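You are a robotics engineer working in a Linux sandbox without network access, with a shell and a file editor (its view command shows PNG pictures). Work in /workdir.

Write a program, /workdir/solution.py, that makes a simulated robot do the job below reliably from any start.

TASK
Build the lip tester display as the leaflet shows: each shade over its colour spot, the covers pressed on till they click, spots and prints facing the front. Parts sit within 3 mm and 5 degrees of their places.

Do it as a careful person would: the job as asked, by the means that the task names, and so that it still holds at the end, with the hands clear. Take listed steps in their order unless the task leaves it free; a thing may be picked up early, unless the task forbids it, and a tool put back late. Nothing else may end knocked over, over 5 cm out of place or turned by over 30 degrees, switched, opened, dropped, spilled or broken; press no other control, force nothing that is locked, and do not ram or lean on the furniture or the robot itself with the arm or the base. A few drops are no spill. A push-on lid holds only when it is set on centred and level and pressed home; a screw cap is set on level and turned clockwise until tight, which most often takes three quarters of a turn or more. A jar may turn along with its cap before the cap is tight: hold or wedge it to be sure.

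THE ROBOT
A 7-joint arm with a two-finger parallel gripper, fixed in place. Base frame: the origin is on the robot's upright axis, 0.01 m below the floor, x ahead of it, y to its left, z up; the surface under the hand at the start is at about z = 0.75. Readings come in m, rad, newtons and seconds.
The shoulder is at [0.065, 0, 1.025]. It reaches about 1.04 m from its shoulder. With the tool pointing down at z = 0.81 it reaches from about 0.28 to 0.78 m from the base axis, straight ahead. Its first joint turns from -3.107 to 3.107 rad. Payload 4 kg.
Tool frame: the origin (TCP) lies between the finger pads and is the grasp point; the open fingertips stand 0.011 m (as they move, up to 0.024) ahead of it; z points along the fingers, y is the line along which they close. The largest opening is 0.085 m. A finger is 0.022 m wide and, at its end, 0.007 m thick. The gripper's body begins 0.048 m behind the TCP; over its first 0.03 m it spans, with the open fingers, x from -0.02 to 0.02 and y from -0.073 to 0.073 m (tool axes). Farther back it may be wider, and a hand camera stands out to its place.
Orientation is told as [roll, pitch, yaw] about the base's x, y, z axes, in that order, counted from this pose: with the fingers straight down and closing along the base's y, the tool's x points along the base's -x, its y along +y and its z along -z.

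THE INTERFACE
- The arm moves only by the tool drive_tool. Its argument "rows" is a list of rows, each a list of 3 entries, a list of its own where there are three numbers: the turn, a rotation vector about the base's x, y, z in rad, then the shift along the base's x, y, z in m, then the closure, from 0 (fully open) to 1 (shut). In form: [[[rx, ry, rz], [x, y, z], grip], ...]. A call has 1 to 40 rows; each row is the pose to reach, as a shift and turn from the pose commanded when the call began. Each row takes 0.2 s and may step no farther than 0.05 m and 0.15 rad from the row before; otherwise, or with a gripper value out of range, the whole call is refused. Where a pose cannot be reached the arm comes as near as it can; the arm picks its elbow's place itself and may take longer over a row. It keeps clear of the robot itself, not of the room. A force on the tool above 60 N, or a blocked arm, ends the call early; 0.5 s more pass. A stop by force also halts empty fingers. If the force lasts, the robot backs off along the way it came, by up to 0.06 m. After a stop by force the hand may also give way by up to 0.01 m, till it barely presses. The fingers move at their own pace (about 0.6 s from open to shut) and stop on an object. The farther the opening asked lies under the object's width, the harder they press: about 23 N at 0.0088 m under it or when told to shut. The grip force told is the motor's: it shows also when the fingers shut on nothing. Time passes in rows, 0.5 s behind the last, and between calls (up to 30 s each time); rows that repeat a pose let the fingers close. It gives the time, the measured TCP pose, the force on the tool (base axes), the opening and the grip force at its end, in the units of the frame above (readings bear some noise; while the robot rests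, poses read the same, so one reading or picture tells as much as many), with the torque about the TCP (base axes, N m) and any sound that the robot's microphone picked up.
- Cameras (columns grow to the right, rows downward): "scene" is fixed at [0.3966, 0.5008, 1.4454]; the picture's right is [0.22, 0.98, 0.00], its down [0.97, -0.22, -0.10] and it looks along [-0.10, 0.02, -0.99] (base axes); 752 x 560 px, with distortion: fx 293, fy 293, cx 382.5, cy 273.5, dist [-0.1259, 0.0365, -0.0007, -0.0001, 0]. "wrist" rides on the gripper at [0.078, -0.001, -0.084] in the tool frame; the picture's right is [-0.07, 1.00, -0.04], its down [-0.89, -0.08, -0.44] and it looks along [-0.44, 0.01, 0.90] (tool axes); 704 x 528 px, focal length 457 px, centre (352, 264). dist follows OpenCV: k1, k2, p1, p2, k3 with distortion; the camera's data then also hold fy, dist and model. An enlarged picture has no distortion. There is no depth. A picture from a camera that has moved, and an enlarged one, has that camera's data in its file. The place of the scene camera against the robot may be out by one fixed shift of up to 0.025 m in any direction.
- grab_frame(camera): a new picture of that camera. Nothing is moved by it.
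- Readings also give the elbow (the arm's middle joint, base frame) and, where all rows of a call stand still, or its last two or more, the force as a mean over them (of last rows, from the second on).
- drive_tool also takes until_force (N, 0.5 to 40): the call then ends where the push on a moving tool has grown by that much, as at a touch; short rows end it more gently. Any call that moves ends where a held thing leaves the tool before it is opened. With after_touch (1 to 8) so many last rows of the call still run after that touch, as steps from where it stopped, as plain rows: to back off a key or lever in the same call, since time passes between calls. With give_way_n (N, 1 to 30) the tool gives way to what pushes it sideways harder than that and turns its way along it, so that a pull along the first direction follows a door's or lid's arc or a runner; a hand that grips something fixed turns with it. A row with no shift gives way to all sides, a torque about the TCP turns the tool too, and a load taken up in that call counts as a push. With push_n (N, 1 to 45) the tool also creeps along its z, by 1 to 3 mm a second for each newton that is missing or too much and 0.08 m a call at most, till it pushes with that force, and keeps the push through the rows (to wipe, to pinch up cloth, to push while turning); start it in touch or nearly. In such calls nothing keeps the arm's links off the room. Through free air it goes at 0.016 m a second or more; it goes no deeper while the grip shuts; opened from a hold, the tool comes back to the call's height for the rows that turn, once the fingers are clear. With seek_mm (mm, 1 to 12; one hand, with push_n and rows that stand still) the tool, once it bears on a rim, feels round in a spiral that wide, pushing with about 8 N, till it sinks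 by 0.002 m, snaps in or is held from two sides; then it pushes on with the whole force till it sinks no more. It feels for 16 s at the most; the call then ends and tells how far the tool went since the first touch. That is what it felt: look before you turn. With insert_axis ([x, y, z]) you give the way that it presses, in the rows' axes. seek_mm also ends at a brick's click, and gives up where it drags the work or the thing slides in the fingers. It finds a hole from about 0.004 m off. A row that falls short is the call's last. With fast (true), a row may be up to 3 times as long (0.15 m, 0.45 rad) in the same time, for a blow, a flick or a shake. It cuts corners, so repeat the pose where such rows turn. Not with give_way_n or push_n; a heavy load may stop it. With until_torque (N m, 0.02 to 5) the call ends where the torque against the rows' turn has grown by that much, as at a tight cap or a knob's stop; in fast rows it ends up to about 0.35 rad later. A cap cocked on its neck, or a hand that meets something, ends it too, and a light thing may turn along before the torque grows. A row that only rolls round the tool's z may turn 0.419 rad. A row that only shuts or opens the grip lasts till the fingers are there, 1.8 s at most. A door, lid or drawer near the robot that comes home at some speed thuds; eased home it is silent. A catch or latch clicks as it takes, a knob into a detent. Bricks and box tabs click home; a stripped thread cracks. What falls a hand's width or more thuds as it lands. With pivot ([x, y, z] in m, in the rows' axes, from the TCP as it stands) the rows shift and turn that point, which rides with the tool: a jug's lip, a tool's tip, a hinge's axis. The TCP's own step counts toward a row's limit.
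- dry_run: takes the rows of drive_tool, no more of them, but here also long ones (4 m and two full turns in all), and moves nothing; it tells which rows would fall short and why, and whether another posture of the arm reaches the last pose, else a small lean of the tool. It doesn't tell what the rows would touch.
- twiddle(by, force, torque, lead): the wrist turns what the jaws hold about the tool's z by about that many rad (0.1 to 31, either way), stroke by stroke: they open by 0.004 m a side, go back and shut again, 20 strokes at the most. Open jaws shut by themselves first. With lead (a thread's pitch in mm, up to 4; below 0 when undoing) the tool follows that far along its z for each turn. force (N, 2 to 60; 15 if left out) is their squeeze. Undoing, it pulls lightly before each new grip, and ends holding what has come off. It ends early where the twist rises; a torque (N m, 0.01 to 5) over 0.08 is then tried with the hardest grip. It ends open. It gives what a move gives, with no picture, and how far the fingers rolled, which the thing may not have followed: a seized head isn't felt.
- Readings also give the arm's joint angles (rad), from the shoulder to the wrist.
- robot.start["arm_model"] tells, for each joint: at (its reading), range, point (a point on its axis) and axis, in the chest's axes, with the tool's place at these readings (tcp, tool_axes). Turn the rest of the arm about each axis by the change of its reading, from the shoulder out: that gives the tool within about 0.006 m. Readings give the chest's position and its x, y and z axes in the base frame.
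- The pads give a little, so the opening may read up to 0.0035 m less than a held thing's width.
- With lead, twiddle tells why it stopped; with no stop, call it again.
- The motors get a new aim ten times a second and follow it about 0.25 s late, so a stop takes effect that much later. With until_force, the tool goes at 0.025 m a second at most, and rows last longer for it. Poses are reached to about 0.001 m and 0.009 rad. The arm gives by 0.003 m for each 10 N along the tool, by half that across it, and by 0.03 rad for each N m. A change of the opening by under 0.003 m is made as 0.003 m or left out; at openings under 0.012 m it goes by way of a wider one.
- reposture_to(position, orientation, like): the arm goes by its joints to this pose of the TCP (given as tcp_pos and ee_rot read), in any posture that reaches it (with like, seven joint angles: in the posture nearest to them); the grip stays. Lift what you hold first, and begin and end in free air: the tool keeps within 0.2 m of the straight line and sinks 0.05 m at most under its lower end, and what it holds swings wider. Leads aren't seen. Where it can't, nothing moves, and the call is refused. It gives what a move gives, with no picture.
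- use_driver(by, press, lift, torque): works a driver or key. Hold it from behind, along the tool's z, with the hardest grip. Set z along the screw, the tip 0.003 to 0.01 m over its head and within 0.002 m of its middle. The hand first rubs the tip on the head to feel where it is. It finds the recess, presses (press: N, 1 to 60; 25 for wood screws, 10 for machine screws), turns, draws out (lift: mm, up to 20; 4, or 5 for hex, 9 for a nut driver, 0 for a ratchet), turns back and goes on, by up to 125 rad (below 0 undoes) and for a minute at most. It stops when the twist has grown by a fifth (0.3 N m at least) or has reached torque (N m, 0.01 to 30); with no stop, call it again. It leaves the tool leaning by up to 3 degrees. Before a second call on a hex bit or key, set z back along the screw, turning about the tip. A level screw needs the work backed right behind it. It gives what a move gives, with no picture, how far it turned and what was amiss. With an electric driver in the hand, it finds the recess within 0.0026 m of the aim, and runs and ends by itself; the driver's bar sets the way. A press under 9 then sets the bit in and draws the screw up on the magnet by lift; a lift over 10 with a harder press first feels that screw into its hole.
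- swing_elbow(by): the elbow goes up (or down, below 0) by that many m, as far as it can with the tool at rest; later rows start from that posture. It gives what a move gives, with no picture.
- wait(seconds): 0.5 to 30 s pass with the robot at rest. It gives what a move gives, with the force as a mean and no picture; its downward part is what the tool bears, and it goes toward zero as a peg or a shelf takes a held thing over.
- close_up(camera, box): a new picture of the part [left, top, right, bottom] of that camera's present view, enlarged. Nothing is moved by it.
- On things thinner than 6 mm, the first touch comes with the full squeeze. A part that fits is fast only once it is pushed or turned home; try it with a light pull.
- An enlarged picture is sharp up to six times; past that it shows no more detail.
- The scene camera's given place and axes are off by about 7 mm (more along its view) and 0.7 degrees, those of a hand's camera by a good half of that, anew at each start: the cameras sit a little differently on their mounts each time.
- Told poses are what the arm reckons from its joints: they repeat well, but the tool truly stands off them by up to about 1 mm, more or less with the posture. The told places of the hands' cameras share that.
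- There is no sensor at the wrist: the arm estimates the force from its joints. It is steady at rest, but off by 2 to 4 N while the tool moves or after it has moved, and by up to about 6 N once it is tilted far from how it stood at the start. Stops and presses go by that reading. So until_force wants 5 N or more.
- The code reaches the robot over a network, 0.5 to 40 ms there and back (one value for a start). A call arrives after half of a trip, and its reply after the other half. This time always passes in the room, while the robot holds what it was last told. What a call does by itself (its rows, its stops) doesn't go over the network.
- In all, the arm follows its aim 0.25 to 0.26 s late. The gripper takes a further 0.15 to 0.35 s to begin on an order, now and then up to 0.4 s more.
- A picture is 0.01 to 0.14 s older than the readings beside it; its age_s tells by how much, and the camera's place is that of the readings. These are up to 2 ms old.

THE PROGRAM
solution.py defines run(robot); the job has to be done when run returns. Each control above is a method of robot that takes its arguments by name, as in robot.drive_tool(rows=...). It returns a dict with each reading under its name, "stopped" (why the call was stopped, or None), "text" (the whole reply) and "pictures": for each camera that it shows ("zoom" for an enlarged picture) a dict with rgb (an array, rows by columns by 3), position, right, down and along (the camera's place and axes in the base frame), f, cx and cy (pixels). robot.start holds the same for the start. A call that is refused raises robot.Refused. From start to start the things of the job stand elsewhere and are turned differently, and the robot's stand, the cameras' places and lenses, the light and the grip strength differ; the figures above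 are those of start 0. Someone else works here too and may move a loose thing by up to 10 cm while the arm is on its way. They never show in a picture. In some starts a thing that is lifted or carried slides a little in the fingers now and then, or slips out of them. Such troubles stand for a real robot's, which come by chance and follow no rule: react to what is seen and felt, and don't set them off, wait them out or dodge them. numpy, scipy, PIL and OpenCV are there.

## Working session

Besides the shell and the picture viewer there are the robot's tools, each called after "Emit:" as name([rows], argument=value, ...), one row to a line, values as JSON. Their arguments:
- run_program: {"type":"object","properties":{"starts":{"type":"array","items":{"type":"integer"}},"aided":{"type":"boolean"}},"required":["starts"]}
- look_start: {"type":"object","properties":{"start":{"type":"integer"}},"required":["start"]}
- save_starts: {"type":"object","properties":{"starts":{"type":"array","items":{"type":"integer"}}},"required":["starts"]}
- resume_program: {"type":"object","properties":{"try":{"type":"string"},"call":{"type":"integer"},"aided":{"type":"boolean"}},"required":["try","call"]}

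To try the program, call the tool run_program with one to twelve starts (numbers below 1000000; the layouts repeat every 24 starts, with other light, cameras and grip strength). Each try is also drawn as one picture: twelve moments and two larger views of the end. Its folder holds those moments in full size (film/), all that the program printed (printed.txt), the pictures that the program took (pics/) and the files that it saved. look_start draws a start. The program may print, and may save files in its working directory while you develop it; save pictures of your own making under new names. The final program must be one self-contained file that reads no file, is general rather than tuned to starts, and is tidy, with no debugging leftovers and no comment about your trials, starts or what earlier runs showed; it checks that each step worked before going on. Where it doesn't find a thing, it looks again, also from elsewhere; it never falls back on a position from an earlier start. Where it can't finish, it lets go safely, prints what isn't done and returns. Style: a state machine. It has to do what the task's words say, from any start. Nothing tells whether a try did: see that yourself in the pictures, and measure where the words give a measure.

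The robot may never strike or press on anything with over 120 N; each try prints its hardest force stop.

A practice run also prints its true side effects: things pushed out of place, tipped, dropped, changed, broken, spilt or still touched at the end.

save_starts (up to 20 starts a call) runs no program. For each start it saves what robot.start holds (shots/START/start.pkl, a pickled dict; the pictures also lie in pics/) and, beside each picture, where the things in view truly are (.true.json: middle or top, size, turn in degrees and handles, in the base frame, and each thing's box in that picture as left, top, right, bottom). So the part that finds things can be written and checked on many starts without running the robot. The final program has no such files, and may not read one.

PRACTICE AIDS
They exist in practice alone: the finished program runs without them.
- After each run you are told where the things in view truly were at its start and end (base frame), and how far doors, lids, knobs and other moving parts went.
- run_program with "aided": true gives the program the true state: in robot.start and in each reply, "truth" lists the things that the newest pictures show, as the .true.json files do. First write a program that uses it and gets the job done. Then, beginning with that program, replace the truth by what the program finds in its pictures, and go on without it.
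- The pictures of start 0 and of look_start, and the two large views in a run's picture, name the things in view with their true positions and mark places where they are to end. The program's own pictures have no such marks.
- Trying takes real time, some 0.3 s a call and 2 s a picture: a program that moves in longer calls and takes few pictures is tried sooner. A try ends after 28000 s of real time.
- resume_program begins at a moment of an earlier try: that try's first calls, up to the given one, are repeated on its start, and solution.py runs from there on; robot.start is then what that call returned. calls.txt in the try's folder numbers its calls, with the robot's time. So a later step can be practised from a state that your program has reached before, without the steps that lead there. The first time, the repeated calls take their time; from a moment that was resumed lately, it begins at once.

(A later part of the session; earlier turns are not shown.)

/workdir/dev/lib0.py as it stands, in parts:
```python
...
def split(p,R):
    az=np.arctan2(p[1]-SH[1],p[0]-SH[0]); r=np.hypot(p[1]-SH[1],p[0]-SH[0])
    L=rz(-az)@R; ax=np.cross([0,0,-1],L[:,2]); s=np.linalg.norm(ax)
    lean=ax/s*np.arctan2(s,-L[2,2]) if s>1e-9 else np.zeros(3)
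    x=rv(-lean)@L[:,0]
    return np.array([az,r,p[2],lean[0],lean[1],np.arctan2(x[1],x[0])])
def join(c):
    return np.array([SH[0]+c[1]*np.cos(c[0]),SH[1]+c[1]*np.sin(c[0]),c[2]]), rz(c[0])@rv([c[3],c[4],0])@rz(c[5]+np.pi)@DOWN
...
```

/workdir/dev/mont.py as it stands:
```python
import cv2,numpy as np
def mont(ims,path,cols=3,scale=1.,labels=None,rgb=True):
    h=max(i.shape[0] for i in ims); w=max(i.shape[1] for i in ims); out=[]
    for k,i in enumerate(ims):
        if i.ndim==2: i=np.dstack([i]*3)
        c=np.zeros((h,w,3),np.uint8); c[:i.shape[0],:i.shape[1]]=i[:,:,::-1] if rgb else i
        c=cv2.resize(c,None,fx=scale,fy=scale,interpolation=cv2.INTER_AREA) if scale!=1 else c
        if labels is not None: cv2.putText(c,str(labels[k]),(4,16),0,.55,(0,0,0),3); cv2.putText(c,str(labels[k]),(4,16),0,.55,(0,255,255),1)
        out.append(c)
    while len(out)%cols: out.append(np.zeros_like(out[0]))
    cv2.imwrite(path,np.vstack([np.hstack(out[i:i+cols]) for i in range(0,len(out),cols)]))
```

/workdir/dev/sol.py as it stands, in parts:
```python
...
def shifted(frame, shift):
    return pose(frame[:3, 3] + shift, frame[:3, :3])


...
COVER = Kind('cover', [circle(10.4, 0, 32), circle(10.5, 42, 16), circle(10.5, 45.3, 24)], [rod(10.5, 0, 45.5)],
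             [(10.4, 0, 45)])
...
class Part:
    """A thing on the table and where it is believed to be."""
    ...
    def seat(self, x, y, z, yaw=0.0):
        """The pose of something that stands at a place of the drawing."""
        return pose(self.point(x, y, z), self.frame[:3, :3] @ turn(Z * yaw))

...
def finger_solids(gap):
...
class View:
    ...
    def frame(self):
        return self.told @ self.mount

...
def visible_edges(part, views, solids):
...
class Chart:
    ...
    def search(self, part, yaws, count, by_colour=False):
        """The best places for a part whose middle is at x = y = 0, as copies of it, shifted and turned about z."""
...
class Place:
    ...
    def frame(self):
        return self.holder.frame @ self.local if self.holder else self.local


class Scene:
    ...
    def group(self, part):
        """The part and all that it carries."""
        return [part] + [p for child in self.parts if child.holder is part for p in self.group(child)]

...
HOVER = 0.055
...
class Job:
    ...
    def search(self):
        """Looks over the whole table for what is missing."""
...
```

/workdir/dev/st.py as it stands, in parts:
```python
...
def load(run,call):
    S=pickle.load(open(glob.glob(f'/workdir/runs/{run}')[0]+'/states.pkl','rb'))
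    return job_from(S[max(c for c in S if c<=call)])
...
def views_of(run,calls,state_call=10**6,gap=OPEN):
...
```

```bash
cd /workdir && python3 dev/sum.py runs/031*
```

```text
031_start53 calib 0.92 scale 0.963 clutter Bo |P |P1.4/24 |W |B |L |L |L |L {@264 clear 0.40} |G |G |G |G |C |C !!@360 drive_tool stopped in row 7: the held thing left the tool; the commanded pose is now the measured one None  {@360 forget cover [414.1 427.3 828.7] 0.93} {@360 pick the cover slipped out of the fingers} |C |C |C |U {@484 follow panel rack [3.2 0.1]} {@484 slide panel rack 19 from home [77.7 0.1]} {@494 follow panel rack [3.1 0.2]} {@494 slide panel rack 13 from home [157.1 0.3]} {@504 slide panel rack 4 from home [196. 0.5]} |S slid@512[1.2, 0.9, 0.5]t11 |H al@527:0.6/1 {@547 follow panel rack [10.3 0. ]} {@547 slide panel rack 20 from home [116.3 0.5]} {@557 follow panel rack [9.5 0.1]} {@557 slide panel rack 12 from home [37.8 0.6]} {@562 VERDICT ['price strip[ 0.8 -0.8 0.5] y0 t3']}  562  948 real 974 cpu 121 MB 849
031_start58 calib 0.91 scale 1.075 clutter Booo |P |P slid@168[0.7, 1.0, 14.1]t1 seek15 down15 {@173 insert the side panel does not go into its place} slid@176[2.1, 1.7, 14.6]t1 seek15 down15 {@180 insert the side panel does not go into its place} slid@183[-0.3, -2.0, 13.9]t1 down14 |P |W |B slid@245[1.0, -0.5, 4.1]t0 down4 |L |L |L !!@293 drive_tool stopped in row 5: the held thing left the tool; the commanded pose is now the measured one None  {@293 forget lipstick [394.9 268.3 877.2] 0.97} {@293 carry the lipstick slipped out of the fingers} |L {@325 regrip True [ -0.2 -1. 0. 148.2 478.3 751.7]} |L2.4/90 slid@333[-206.7, 75.9, -22.4]t0 |L2.9/75 !!@358 drive_tool stopped in row 6: the held thing left the tool; the commanded pose is now the measured one thud  {@358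 forget lipstick [151.2 439.3 844.8] 0.77} {@358 carry the lipstick slipped out of the fingers} |L2.4/64 slid@379[2.6, -2.2, 0.4]t2 |G |G |G |G |C |C |C |C |U {@550 slide panel rack 4 from home [40. 5.4]} |S slid@559[1.1, 0.1, -0.4]t11 |H !!@572 drive_tool stopped in row 7: the held thing left the tool; the commanded pose is now the measured one None  {@572 forget header card [286.9 678.2 909.4] 0.00} {@572 pick the header card slipped out of the fingers} |H {@605 again} {@622 slide panel rack 1 from home [34.9 7. ]} {@627 VERDICT ['lipstick[ 1.6 1.7 -0.7] y0 t0']}  627 1193 real 1211 cpu 176 MB 862
031_start66 calib 0.87 scale 0.987 clutter Bo |P |P slid@165[0.1, 1.2, -2.6]t0 |W |B |L |L |L |L |G down3 |G slid@290[0.5, 0.4, -2.9]t0 |G |G slid@320[0.3, 0.6, -2.7]t0 |C al@335:0.67/1 |C |C al@370:0.6/1 |C |U slid@409[0.3, -0.2, -3.6]t1 |S slid@424[1.2, -1.1, -1.9]t11 |H {@455 VERDICT all within 2.2 mm}  455  813 real 868 cpu 112 MB 858
031_start68 calib 0.93 scale 0.972 clutter Boo |P |P1.7/16 |W |B |L |L |L |L |G |G |G |G |C |C |C |C al@409:0.67/2 |U |S slid@450[0.8, 0.4, 0.5]t11 |H seek13 {@480 again} {@492 VERDICT ['lipstick[-2.1 0.9 -0.7] y0 t0']}  492  858 real 936 cpu 103 MB 849
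031_start70 calib 0.94 scale 0.958 clutter Boo |P |P |W |B |L |L |L |L |G |G |G |G |C |C al@348:0.47/3 {@348 align the lipstick is not seen where it was} |C al@378:0.5/1 {@378 align the lipstick is not seen where it was} |C |C |C1.7/48 |U |S slid@484[1.6, -0.8, 0.2]t11 |H al@500:0.08/3 {@500 align the display base is not seen where it was} |H al@538:0.57/0 {@553 VERDICT all within 2.2 mm}  553  987 real 1018 cpu 127 MB 861
031_start71 calib 0.91 scale 1.061 clutter o |P |P |W !!@180 drive_tool stopped in row 7: the held thing left the tool; the commanded pose is now the measured one thud  {@180 forget lipstick bar [412.3 678.6 899.7] 0.95} {@180 carry the lipstick bar slipped out of the fingers} {@411 VERDICT ['lipstick bar[271.2 165.3 -46.5] y29 t180', 'gloss bar[-32.2 310.2 -88.9] y-126 t0', 'lipstick[-149.9}  411  859 real 1019 cpu 403 MB 360
031_start87 calib 0.92 scale 1.016 clutter Boo |P |P |W |B |L |L |L |L |G |G |G |G |C |C |C |C1.4/64 |U |S slid@464[-0.0, 0.2, -1.0]t11 |H {@491 again} {@500 again} {@512 VERDICT all within 2.2 mm}  512  917 real 1002 cpu 117 MB 964
```

```bash
cd /workdir && sed -n 1,200p runs/031_start71/log.txt | awk '$1>=165 && $1<=215' | cut -c1-220; cat dev/pics.py; sed -n 172,184p runs/031_start71/calls.txt | cut -c1-300
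```

```text
 166  308   refit align display base  1 0.95 d [-0.2  0.1 -0.1] err[ 0.6 -0.2 -0.1] yaw -0.3 tilt 0
 166  308   in hand: belief err[ 0.7 -0.2 -0.1] yaw -0.3 tilt 0  
 169  314    down [ 0.2 -0.4  0.7] F [-0.1, 0.0, 0.5] q [0.9 0.9 0.  1.1 0.2 1.4 0.5]
 172  317   refit check side panel  1 0.87 d [-0.1 -0.4  0.2] err[ 0.1  0.1 -0.9] yaw -0.4 tilt 0
 172  317 CHOOSE lipstick bar (0, -15, 44)  cost 1.0 width 40 tilt 32 [-8.8  0.  27.6] lean 0
 174  324   refit approach lipstick bar  1 0.97 d [-0.2  0.2  0.2] err[0.9 0.3 0. ] yaw -0.3 tilt 0
 177  327   refit pick lipstick bar  1 0.95 d [-0.1  0.6  0.3] err[0.8 0.9 0.3] yaw -0.3 tilt 0
 179  331   picked gap 40.3 q [ 0.9  1.2 -0.3  0.7 -0.2  1.   1. ]
 180  333    !! drive_tool stopped in row 7: the held thing left the tool; the commanded pose is now the measured one thud  [0.798, 0.983, -0.305, 0.881, -0.216, 0.949, 1.002]
 180  333 NOTE forget lipstick bar [412.3 678.6 899.7] 0.95
 180  333 TROUBLE carry the lipstick bar slipped out of the fingers -> recover tcp [414.5 670.1 917.7] gap 0.0
 186  341   look_over 3 [('stick bar', [395, 724, 759], 109.0, 180)]
 186  341   refit follow display base  3 0.88 d [ 0.2 -0.  -0. ] err[ 1.  -0.3  0. ] yaw -0.2 tilt 0
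 186  341   refit follow display base  3 0.88 d [ 0.2 -0.  -0. ] err[ 1.  -0.3  0. ] yaw -0.2 tilt 0
 186  341   refit follow display base  3 0.52 d [-0.6 -0.4 -0.1] err[ 3.2 11.3 -0. ] yaw -0.1 tilt 0
 186  341   refit follow display base  3 0.54 d [ 0.3 -4.6 -0.1] err[ -1.9 -16.9  -0. ] yaw -0.1 tilt 0
 186  341   refit follow panel rack  3 0.97 d [-0.  -0.6 -0. ] -
 186  341   refit follow panel rack  3 0.96 d [-0.1 -0.5 -0. ] -
 186  341   refit follow panel rack  3 0.54 d [-2.4  1.5  0.1] -
 186  341   refit follow panel rack  3 0.45 d [-0.5  1.   0.1] -
 186  341   refit review price strip  3 0.75 d [-1.5  1.5 -0.1] err[-1.1  1.6 -0. ] yaw -0.3 tilt 0
 186  341   refit review side panel  3 0.82 d [0.3 0.1 0.2] err[ 0.6 -0.1 -0.9] yaw 0.0 tilt 0
 186  341   refit review header card  3 0.91 d [-0.   0.3  0.1] err[0.7 0.4 0. ] yaw -0.5 tilt 0
 190  350   refit inspect lipstick bar  2 0.55 d [0.  0.2 0.2] err[ 1.3  0.1 -0. ] yaw 0.1 tilt 180
 194  357   refit inspect lipstick bar  2 0.46 d [0.  0.  0.2] err[ 4.4 -9.1 -0.1] yaw 0.0 tilt 180
 198  363   refit inspect lipstick bar  2 0.41 d [0.1 0.2 0. ] err[-4.8 17.8 -0.1] yaw 0.0 tilt 180
 202  388   refit inspect lipstick bar  2 0.55 d [0.1 0.1 0.3] err[ 1.4 -0.  -0.1] yaw 0.0 tilt 180
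 206  395   refit inspect lipstick bar  2 0.46 d [-0.2  0.3  0.3] err[ 4.2 -8.7 -0.2] yaw 0.0 tilt 180
 210  402   refit inspect lipstick bar  2 0.45 d [-0.1  0.3  0.2] err[-1.8  9.  -0.3] yaw -180.0 tilt 180
"""python3 dev/pics.py run:call[,call..] run:call.. [cols= scale=] -> /tmp/p.png ; picture at or before each call"""
import sys,glob,cv2,json
from mont import mont
def picture_files(run):
    d=glob.glob(f'/workdir/runs/{run}')[0]
    calls=[int(l.split()[0]) for l in open(d+'/calls.txt') if l.split()[0].isdigit() and l.split()[-1] in('grab_frame','close_up')]
    files=sorted([f for f in glob.glob(d+'/pics/*.png') if '/000_' not in f],key=lambda f:int(f.split('/')[-1].split('_')[0]))
    return dict(zip(calls,files))
def picture(run,n):
    P=picture_files(run); f=P[max(c for c in P if c<=n)]
    p=json.load(open(f[:-3]+'json')); p['rgb']=cv2.imread(f)[:,:,::-1].copy(); return p
if __name__=='__main__':
    opt=dict(a.split('=') for a in sys.argv[1:] if '=' in a); ims=[];L=[]
    for a in sys.argv[1:]:
        if '=' in a: continue
        run,cs=a.split(':')
        for c in cs.split(','): ims.append(picture(run,int(c))['rgb']); L.append(run[-2:]+':'+c)
    mont(ims,'/tmp/p.png',int(opt.get('cols',3)),float(opt.get('scale',.55)),L)
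172 317.7 s grab_frame
173 324.0 s drive_tool
174 324.0 s grab_frame
175 324.8 s drive_tool
176 327.5 s drive_tool
177 327.5 s grab_frame
178 329.3 s drive_tool
179 331.2 s drive_tool
180 333.0 s drive_tool
181 336.0 s drive_tool
182 336.0 s close_up
183 338.1 s drive_tool
184 338.1 s close_up
```

View /workdir/runs/031_start71/film.png

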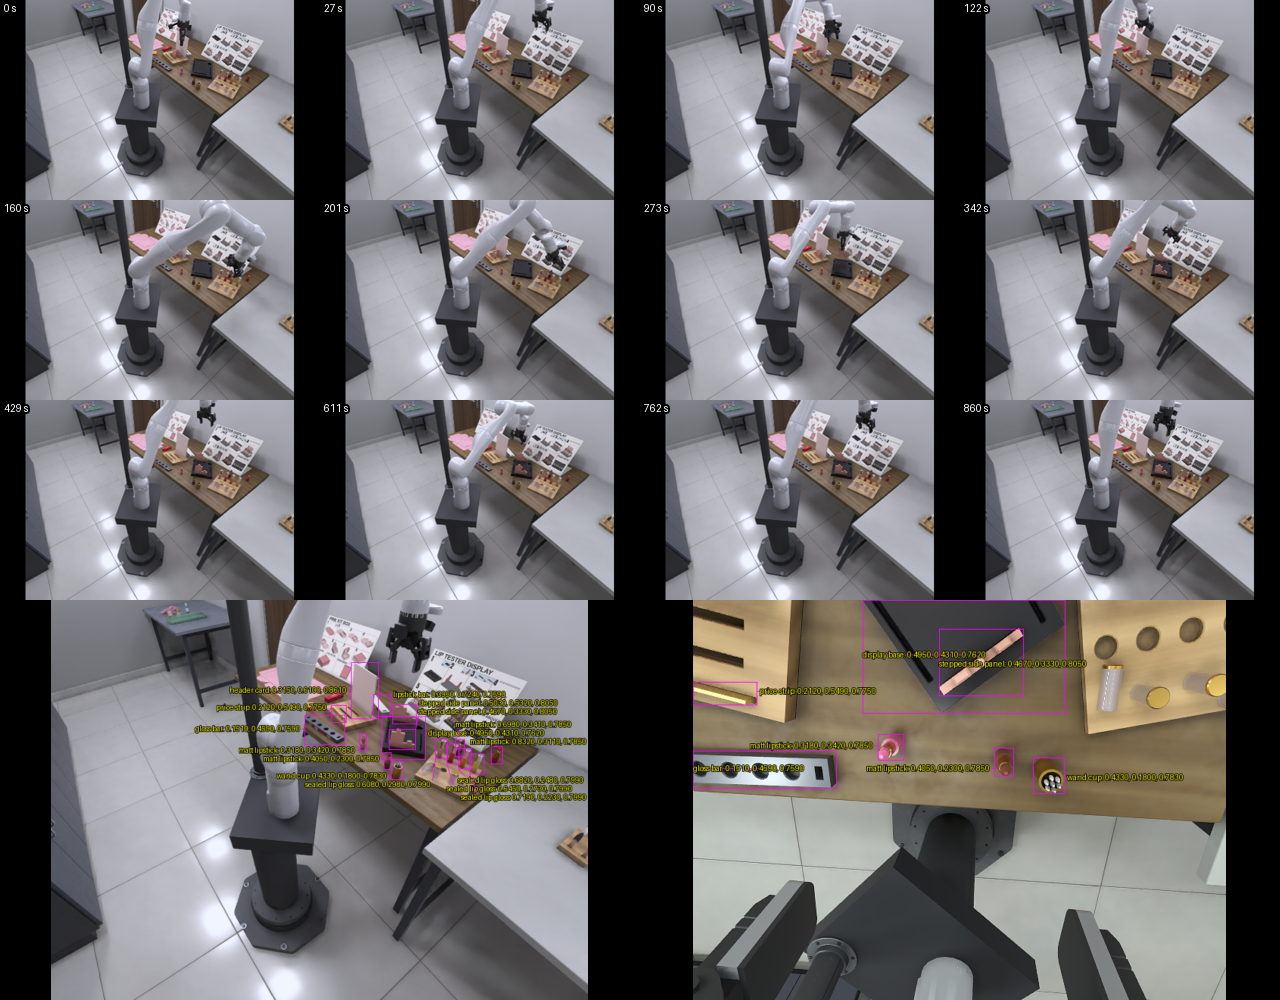

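```bash
cd /workdir/dev && python3 pics.py 031_start71:174,177,182,184,188,190 cols=3 scale=0.65
```

```text
(no output)
```

View /tmp/p.png

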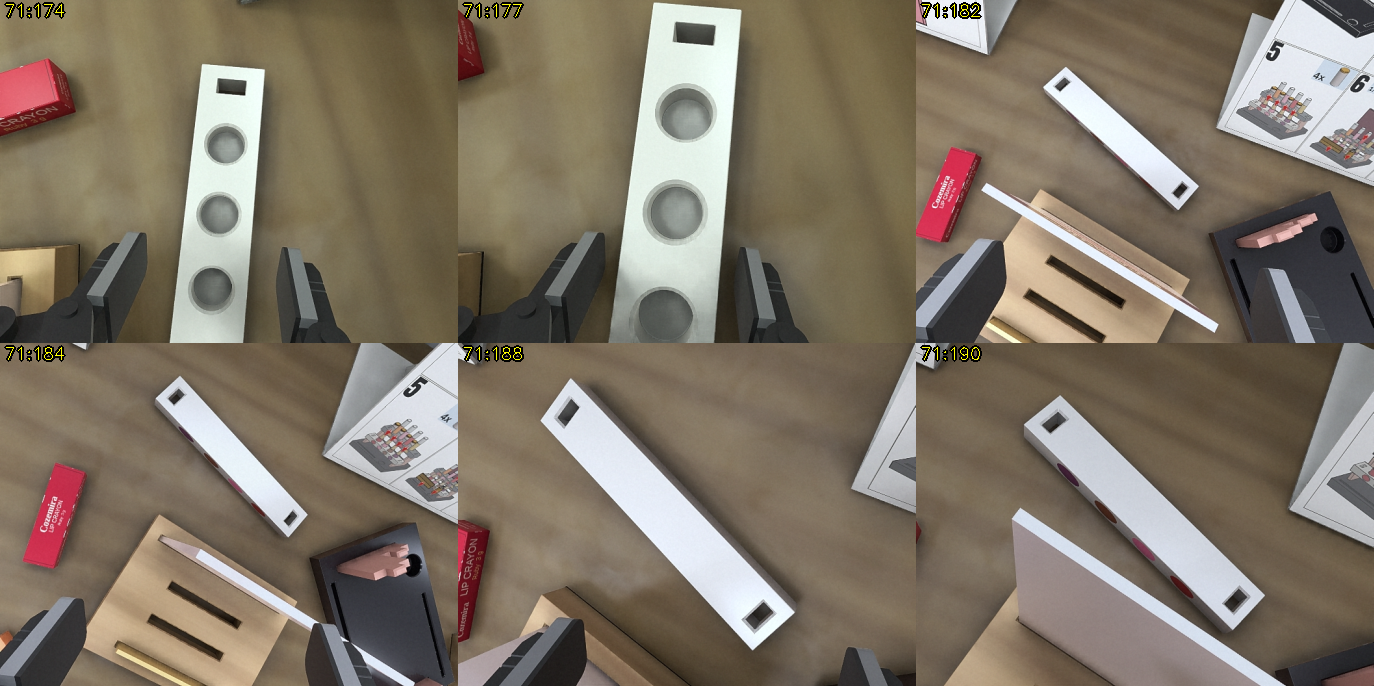

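```bash
cd /workdir && for d in runs/*/; do if [ -f $d/log.txt ]; then n=$(grep -c 'picked gap' $d/log.txt); s=$(grep 'TROUBLE.*slipped' $d/log.txt | sed -E 's/^ *([0-9]+) +[0-9]+ TROUBLE (\w+) the (.*) slipped.*tcp \[ *[-0-9.]+ +[-0-9.]+ +([0-9]+).*/\1:\2:\3:\4/' | tr '\n' ';'); echo "$(basename $d) $n $s"; fi; done | awk '$2>0' | column -c 200
```

```text
bash: column: command not found
```

```bash
cd /workdir; ls dev; cat dev/st.py dev/ed.py dev/t23.py
```

```text
__pycache__
a.py
big.pkl
cases.py
col.py
data.py
debug_tail.py
e1.py
e2.py
e9.py
ed.py
exp0.py
lib0.py
lyc.py
mont.py
mt18.npy
pics.py
sol.py
st.py
stats.py
sum.py
sw.py
t1.py
t10.py
t11.py
t12.py
t13.py
t14.py
t15.py
t16.py
t17.py
t18.py
t19.py
t2.py
t20.py
t21.py
t22.py
t23.py
t3.py
t30.py
t31.py
t32.py
t4.py
t5.py
t6.py
t7.py
t8.py
t9.py
vis0.py
x1_tail.py
"""load a saved state of a run as an offline Job"""
import sys,glob,pickle,time
from sol import *
import sol
np.set_printoptions(precision=3,suppress=True,linewidth=200)
KINDS={k.name:k for k in vars(sol).values() if isinstance(k,Kind)}
def load(run,call):
    S=pickle.load(open(glob.glob(f'/workdir/runs/{run}')[0]+'/states.pkl','rb'))
    return job_from(S[max(c for c in S if c<=call)])
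def job_from(s):
    P=[Part(KINDS[n],f,s['scale']) for n,f,c,h in s['parts']]
    for p,(n,f,c,h) in zip(P,s['parts']): p.colour=c; p.known=True; p.holder=None if h is None else P[h]
    sc=Scene(P[0]); sc.parts=P; sc.floor=s['floor']; sc.clutter=[Solid(*c) for c in s['clutter']]; sc.vacant=s['vacant']
    j=Job.__new__(Job); j.scene=sc; j.steps=leaflet(sc.base); j.tries=Counter(); j.homes={P[i]:f for i,f in s['homes'].items()}; j.parking=False
    for seat,i in zip(j.seats,s['seats']): seat.part=None if i is None else P[i]
    j.tool=s['tool']
    return j
def draw(sc,path='/tmp/p.png',extra=(),s=900):
    im=np.full((s,s,3),255,np.uint8); c=sc.base.centre[:2]
    px=lambda p:np.round(((p[:,:2]-c)[:,::-1])*s/0.9+s/2).astype(int)
    for so,col in [(x,(0,0,0)) for x in sc.solids()]+[(x,(0,0,255)) for x in sc.clutter]+[(x,(255,0,0)) for x in extra]:
        p=so.surface(0.008 if so.radius<.2 else .03); cv2.polylines(im,[cv2.convexHull(px(p))],True,col,1)
    cv2.circle(im,tuple(px(SHOULDER[None])[0]),6,(0,150,0),-1); cv2.line(im,tuple(px(SHOULDER[None])[0]),(s//2,s//2),(0,200,0),1); cv2.imwrite(path,im)
def views_of(run,calls,state_call=10**6,gap=OPEN):
    from pics import picture_files,picture
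    import json
    d=glob.glob(f'/workdir/runs/{run}')[0]; S=pickle.load(open(d+'/states.pkl','rb')); mount=S[min(S)]['mount']
    k=min(S); P=picture_files(run); last=max(c for c in P if c<=k)
    cam=inverse(S[k]['tool'])@View(picture(run,last),mount).told; out=[]
    for c in sorted(P):
        if c in calls:
            v=View(picture(run,c),mount); v.blockers=[s.moved(v.told@inverse(cam)) for s in finger_solids(gap)]; v.call=c; out.append(v)
    return out
def first(run):
    S=pickle.load(open(glob.glob(f'/workdir/runs/{run}')[0]+'/states.pkl','rb')); return job_from(S[min(S)])
def over(v,parts,solids=(),size=110):
    im=v.rgb.copy(); c=v.project(parts[0].centre); r=max(size/2,np.ptp(v.project(parts[0].skin()),axis=0).max()*.7); k=160/r
    im=cv2.warpAffine(im,np.array([[k,0,160-k*c[0]],[0,k,160-k*c[1]]]),(320,320))
    for p in parts:
        for _,pts,_ in visible_edges(p,[v],solids):
            for q in (v.project(apply(p.frame,pts*p.scale))-c)*k+160: cv2.circle(im,tuple(int(x) for x in q),1,(0,255,0),-1)
    return im
def sub(f,a,b,n=1):
    s=open(f).read(); assert s.count(a)>=1,(f,a); open(f,'w').write(s.replace(a,b,n))
def cut(f,a,b,new):
    s=open(f).read(); i=s.index(a); j=s.index(b,i) if b else len(s); open(f,'w').write(s[:i]+new+s[j:])
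H,K,V,C,P,A,S,J=['/workdir/src/'+n+'.py' for n in '10_head 20_kit 30_vision 40_scene 50_plan 60_arm 70_scout 80_job'.split()]
D='/workdir/dev/debug_tail.py'
"""offline run of Job.choose on all layouts with ideal execution"""
from t12 import *
def job_of(n):
    sc=scene(n); j=Job.__new__(Job); j.scene=sc; j.steps=leaflet(sc.base); j.tries=Counter(); j.homes={}; j.parking=False
    r,s,h=[sc.all(k)[0] for k in (RACK,STRIP,HEADER)]
    r.frame=pose((s.frame+h.frame)[:3,3]/2-Z*.005*sc.scale,turn(Z*(heading((h.frame-s.frame)[:3,3])-np.pi/2)))
    for p in sc.parts:
        p.known=True
        if p.kind in STOCK: p.holder=sc.holder_of(p)
    col=np.array([[200,0,0],[0,200,0],[0,0,200],[99,99,99]])
    for b in BARS: sc.all(b)[0].colour=list(col)
    for k in (LIPSTICK,GLOSS):
        for p,c in zip(sc.all(k),col): p.colour=c
    return j
if __name__=='__main__':
  for n in map(int,sys.argv[1:]):
    j=job_of(n+24); sc=j.scene; o=f'{n}'; t0=time.time()
    while True:
        st=j.choose()
        if st==j.tidy:
            try: st=j.tidy()
            except AttributeError: break
        if st==j.approach:
            t=j.transfer; sc.lift(t.part); [setattr(x,'part',None) for x in j.seats if x.part is t.part]; t.part.frame=j.place.frame; t.part.holder=j.place.holder
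            if not j.parking: j.seat.part=t.part
            if j.parking or t.cost>1.5: o+=' %s%s %.1f/%d'%(t.part.kind.name[-5:],'*'*j.parking,t.cost,round(np.degrees(between(t.grip.frame[:3,2],-Z))))
        elif st==j.slide:
            h,F=j.stroke.holder,j.stroke.frames[:9]; j.homes.setdefault(h,h.frame); sc.move(h,F[-1]@inverse(F[0])@h.frame)
            o+=' [%s %d t%d->%d,%d°]'%(h.kind.name[-4:],len(j.stroke.frames)-1,np.degrees(between(F[0,:3,2],-Z)),*np.array(apart(h.frame,j.homes[h]))*[1e3,57.3])
        else: o+=' FAIL '+st.__name__+' '+j.seat.kind.name; break
    print(o,'t%d'%(time.time()-t0),flush=True)
```

```bash
cd /workdir && for d in runs/*/; do if [ -f $d/log.txt ]; then n=$(grep -c 'picked gap' $d/log.txt); s=$(grep 'TROUBLE.*slipped' $d/log.txt | sed -E 's/^ *([0-9]+) +[0-9]+ TROUBLE (\w+) the (.*) slipped.*tcp \[ *[-0-9.]+ +[-0-9.]+ +([0-9]+).*/\1:\2:\3:\4/' | tr '\n' ';'); echo "$(basename $d | sed s/_start/:/) $n $s"; fi; done | awk '$2>0' | tr '\n' '|'
```

```text
016:18 3 |017:13 12 |017:14 4 |017:18 18 |017:3 12 |020:0 17 171:pick:lipstick bar:813;|020:1 15 |020:2 5 184:carry:gloss bar:860;204:carry:gloss bar:901;|020:3 9 |020:4 1 |020:5 22 |021:0 20 275:carry:lip gloss:965;|021:1 19 |021:2 19 197:pick:lipstick bar:814;|021:3 19 |021:4 20 |021:6 15 |021:7 15 |024:3 1 |025:3 1 |026:3 1 |027:15 8 |027:19 17 |027:21 9 |027:7 19 |027:8 4 |027:9 21 |028:19 3 |029:59 8 |029:60 3 |029:61 12 |029:62 19 |029:63 12 |029:64 19 |029:65 19 |030:60 2 |031:53 19 360:pick:cover:854;|031:58 23 293:carry:lipstick:883;358:carry:lipstick:867;572:pick:header card:1011;|031:66 19 |031:68 19 |031:70 22 |031:71 3 180:carry:lipstick bar:917;|031:87 19 |
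```

```bash
cd /workdir/dev && python3 pics.py 031_start70:348,378,500,538 031_start66:370 031_start53:527 cols=3 scale=0.65; grep -E '^ *(348|378|500|538) ' ../runs/031_start70/log.txt | cut -c1-200
```

```text
 348  609   refit align lipstick  1 0.47 d [-3.2 -0.8  0. ] err[-2.9 -1.5 -1.2] yaw - tilt 0
 348  609   in hand: belief - firm 0.81 
 348  609 TROUBLE align the lipstick is not seen where it was -> recover tcp [438.2 372.2 907.6] gap 19.6
 378  658   refit align lipstick  1 0.50 d [-0.7  0.9 -0. ] err[-0.8  0.2 -1.3] yaw - tilt 0
 378  658   in hand: belief - firm 0.87 
 378  658 TROUBLE align the lipstick is not seen where it was -> recover tcp [437.8 372.4 907.5] gap 19.6
 500  876   refit align display base  1 0.08 d [-2.3 -2.1 -0. ] err[-2.2 -1.4 -1. ] yaw 2.2 tilt 0
 500  876   in hand: belief err[ 1.3 -0.7 -0.7] yaw 0.4 tilt 0  
 500  876 TROUBLE align the display base is not seen where it was -> recover tcp [530.6 384.8 982.8] gap 4.9
 538  954   refit align display base  1 0.57 d [ 0.  0. -0.] err[-0.   0.5 -0.8] yaw -0.3 tilt 0
 538  954   in hand: belief err[ 0.5 -0.6  1.1] yaw -0.1 tilt 0  
```

View /tmp/p.png

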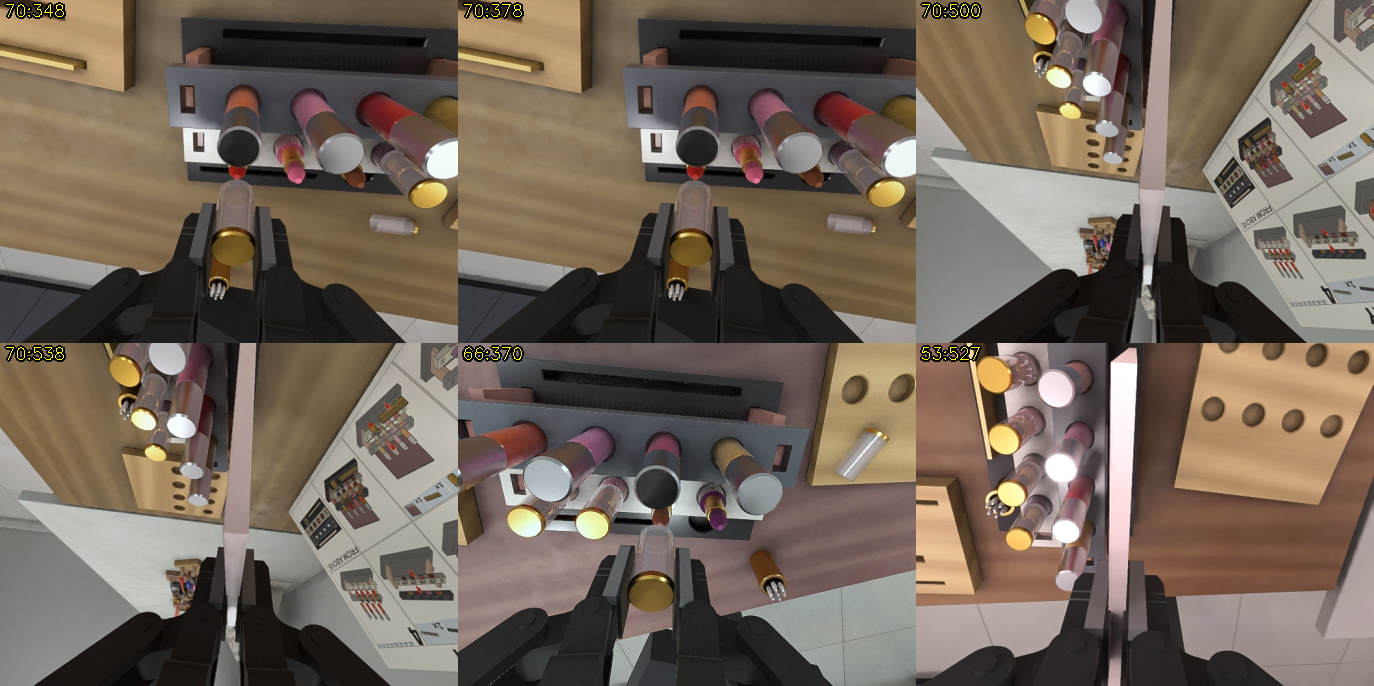

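```bash
cd /workdir/dev && export OMP_NUM_THREADS=1 && cat > t33.py <<'EOF'
from st import *
import re
from pics import picture
rows=[]
for d in sorted(glob.glob('/workdir/runs/031*')):
    run=d.split('/')[-1]
    S=pickle.load(open(d+'/states.pkl','rb')); k=min(S)
    L=[l for l in open(d+'/log.txt') if re.search(r'refit (align|pick|approach|press|straighten|slide) ',l)]
    calls={int(l[:4]):l for l in L}
    for c,l in calls.items():
        st=l.split()[3]; m=float(re.search(r' (\d\.\d\d) d',l).group(1)); name=re.search(r'refit \w+ (.*?) (lying)? ?1 ',l).group(1).strip()
        if st not in('align','pick'): continue
        j=load(run,c); sc=j.scene
        v=views_of(run,[c],gap=0.021 if st=='align' else 0.035)[0]
        from pics import picture_files
        tool=v.blockers[0].frame@inverse(finger_solids(0.021 if st=='align' else 0.035)[0].frame)
        p=min([p for p in sc.parts if p.kind.name==name],key=lambda p:np.linalg.norm((p.centre-tool[:3,3])[:2]))
        solids=sc.solids([p])
        if st=='align' and name=='lipstick': solids+=Part(COVER,shifted(p.seat(0,0,28),Z*HOVER),p.scale).solids()
        n=sum(len(x[1]) for x in visible_edges(p,[v],solids))
        rows.append((st,name,n,m))
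import collections
G=collections.defaultdict(list)
for st,name,n,m in rows: G[st,name].append((n,m))
for k in sorted(G): print(k,' '.join('%d:%.2f'%x for x in sorted(G[k])[:12]))
EOF
python3 t33.py
```

```text
('align', 'display base') 37:0.08 37:0.57 59:0.90 66:0.87 67:0.88 71:0.85 71:0.87 76:0.91 79:0.89 80:0.93 83:0.90 85:0.95
('align', 'gloss bar') 119:0.90 120:0.87 122:0.87 138:0.89 142:0.85 142:0.92 143:0.88 143:0.91 150:0.88 152:0.87 155:0.88 163:0.92
('align', 'lipstick') 9:0.47 11:0.50 11:0.68 26:0.60 26:0.71 27:0.81 28:0.72 38:0.67 41:0.72 41:0.78 46:0.79 47:0.75
('align', 'lipstick bar') 88:0.87 102:0.81 102:0.86 110:0.89 112:0.91 120:0.92 122:0.91 126:0.85 126:0.92 129:0.89 130:0.84 138:0.94
('align', 'panel rack') 42:0.91 51:0.93
('align', 'tester tray') 110:0.81 111:0.79
('pick', 'cover') 51:0.91 52:0.93 55:0.81 66:0.84 69:0.87 69:0.87 69:0.89 69:0.90 69:0.90 69:0.90 69:0.92 69:0.93
('pick', 'gloss bar') 94:0.95 103:0.96 105:0.97 108:0.96 141:0.94 152:0.95
('pick', 'header card') 37:0.90 42:0.91 43:0.85 43:0.91 48:0.93 50:0.83 50:0.87 52:0.89
('pick', 'lip gloss') 63:0.87 63:0.87 63:0.88 63:0.90 63:0.90 63:0.91 63:0.91 63:0.91 63:0.91 63:0.91 63:0.91 63:0.92
('pick', 'lipstick') 26:0.80 65:0.89 66:0.89 66:0.89 66:0.90 66:0.90 67:0.87 67:0.92 68:0.86 68:0.89 68:0.89 70:0.88
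('pick', 'lipstick bar') 93:0.93 102:0.95 104:0.96 107:0.94 112:0.95 141:0.96 151:0.96
('pick', 'price strip') 49:0.91 52:0.92 53:0.86 60:0.94 62:0.94
('pick', 'side panel') 53:0.90 59:0.87 66:0.93 67:0.88 70:0.89 72:0.87 74:0.89 77:0.89 78:0.85 78:0.88 79:0.89 85:0.87
('pick', 'wand cup') 66:0.93 67:0.88 67:0.89 67:0.93 67:0.93 68:0.92
```

```bash
cd /workdir && for r in 031_start66 031_start68 031_start70 031_start58 031_start87 031_start53; do grep -E 'study (price|header)|CHOOSE (price|header)' runs/$r/log.txt | cut -c1-60 | tr '\n' '|'; echo; done; ls runs/031_start87/film | head -20
```

```text
  65  133   study price strip [312.4 552.7 771.7] None err[ |  67  136   study header card [420.6 579.5 851.6] None err[ | 415  725 CHOOSE price strip (-40, -61.5, 8)  cost 0.8 width| 430  757 CHOOSE header card (0, 67, 8)  cost 0.5 width 5 ti|
  64  124   study price strip [519.4 473.5 759.6] None err[-|  66  127   study header card [619.2 427.8 838.4] None err[-| 441  734 CHOOSE price strip (-40, -61.5, 8)  cost 1.0 width| 456  763 CHOOSE header card (0, 67, 8)  cost 1.0 width 5 ti|
  64  129   study price strip [358.1 557.9 755.2] None err[ |  66  131   study header card [450.2 615.  832.8] None err[-| 475  817 CHOOSE price strip (-40, -61.5, 8)  cost 0.8 width| 490  852 CHOOSE header card (0, 67, 8)  cost 1.2 width 5 ti| 528  933 CHOOSE header card (0, 67, 8)  cost 1.2 width 5 ti|
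  64  124   study price strip [230.5 626.  766.7] None err[ |  66  127   study header card [314.8 713.5 853.8] None err[-| 550 1044 CHOOSE price strip (-40, -61.5, 8)  cost 0.8 width| 565 1076 CHOOSE header card (0, 67, 8)  cost 1.0 width 5 ti| 584 1105   study header card [284.8 677.  853.7] None err[-| 584 1105 CHOOSE header card (0, 67, 8)  cost 0.8 width 5 ti|
  64  128   study price strip [314.8 518.7 770.2] None err[-|  66  131   study header card [427.7 539.7 852.5] None err[-| 454  781 CHOOSE price strip (-40, -61.5, 8)  cost 0.9 width| 470  824 CHOOSE header card (0, 67, 8)  cost 0.2 width 5 ti|
  64  118   study price strip [167.  735.8 761. ] None err[ |  66  121   study header card [241.6 815.2 839.1] None err[-| 504  820 CHOOSE price strip (-40, -61.5, 8)  cost 1.1 width| 518  855 CHOOSE header card (0, 67, 8)  cost 0.3 width 5 ti|
00_0s.png
01_26s.png
02_96s.png
03_120s.png
04_153s.png
05_229s.png
06_298s.png
07_424s.png
08_528s.png
09_651s.png
10_908s.png
11_918s.png
```

```bash
cd /workdir/dev && python3 pics.py 031_start87:64,66,510,511 031_start58:64,626 cols=3 scale=0.65
```

```text
(no output)
```

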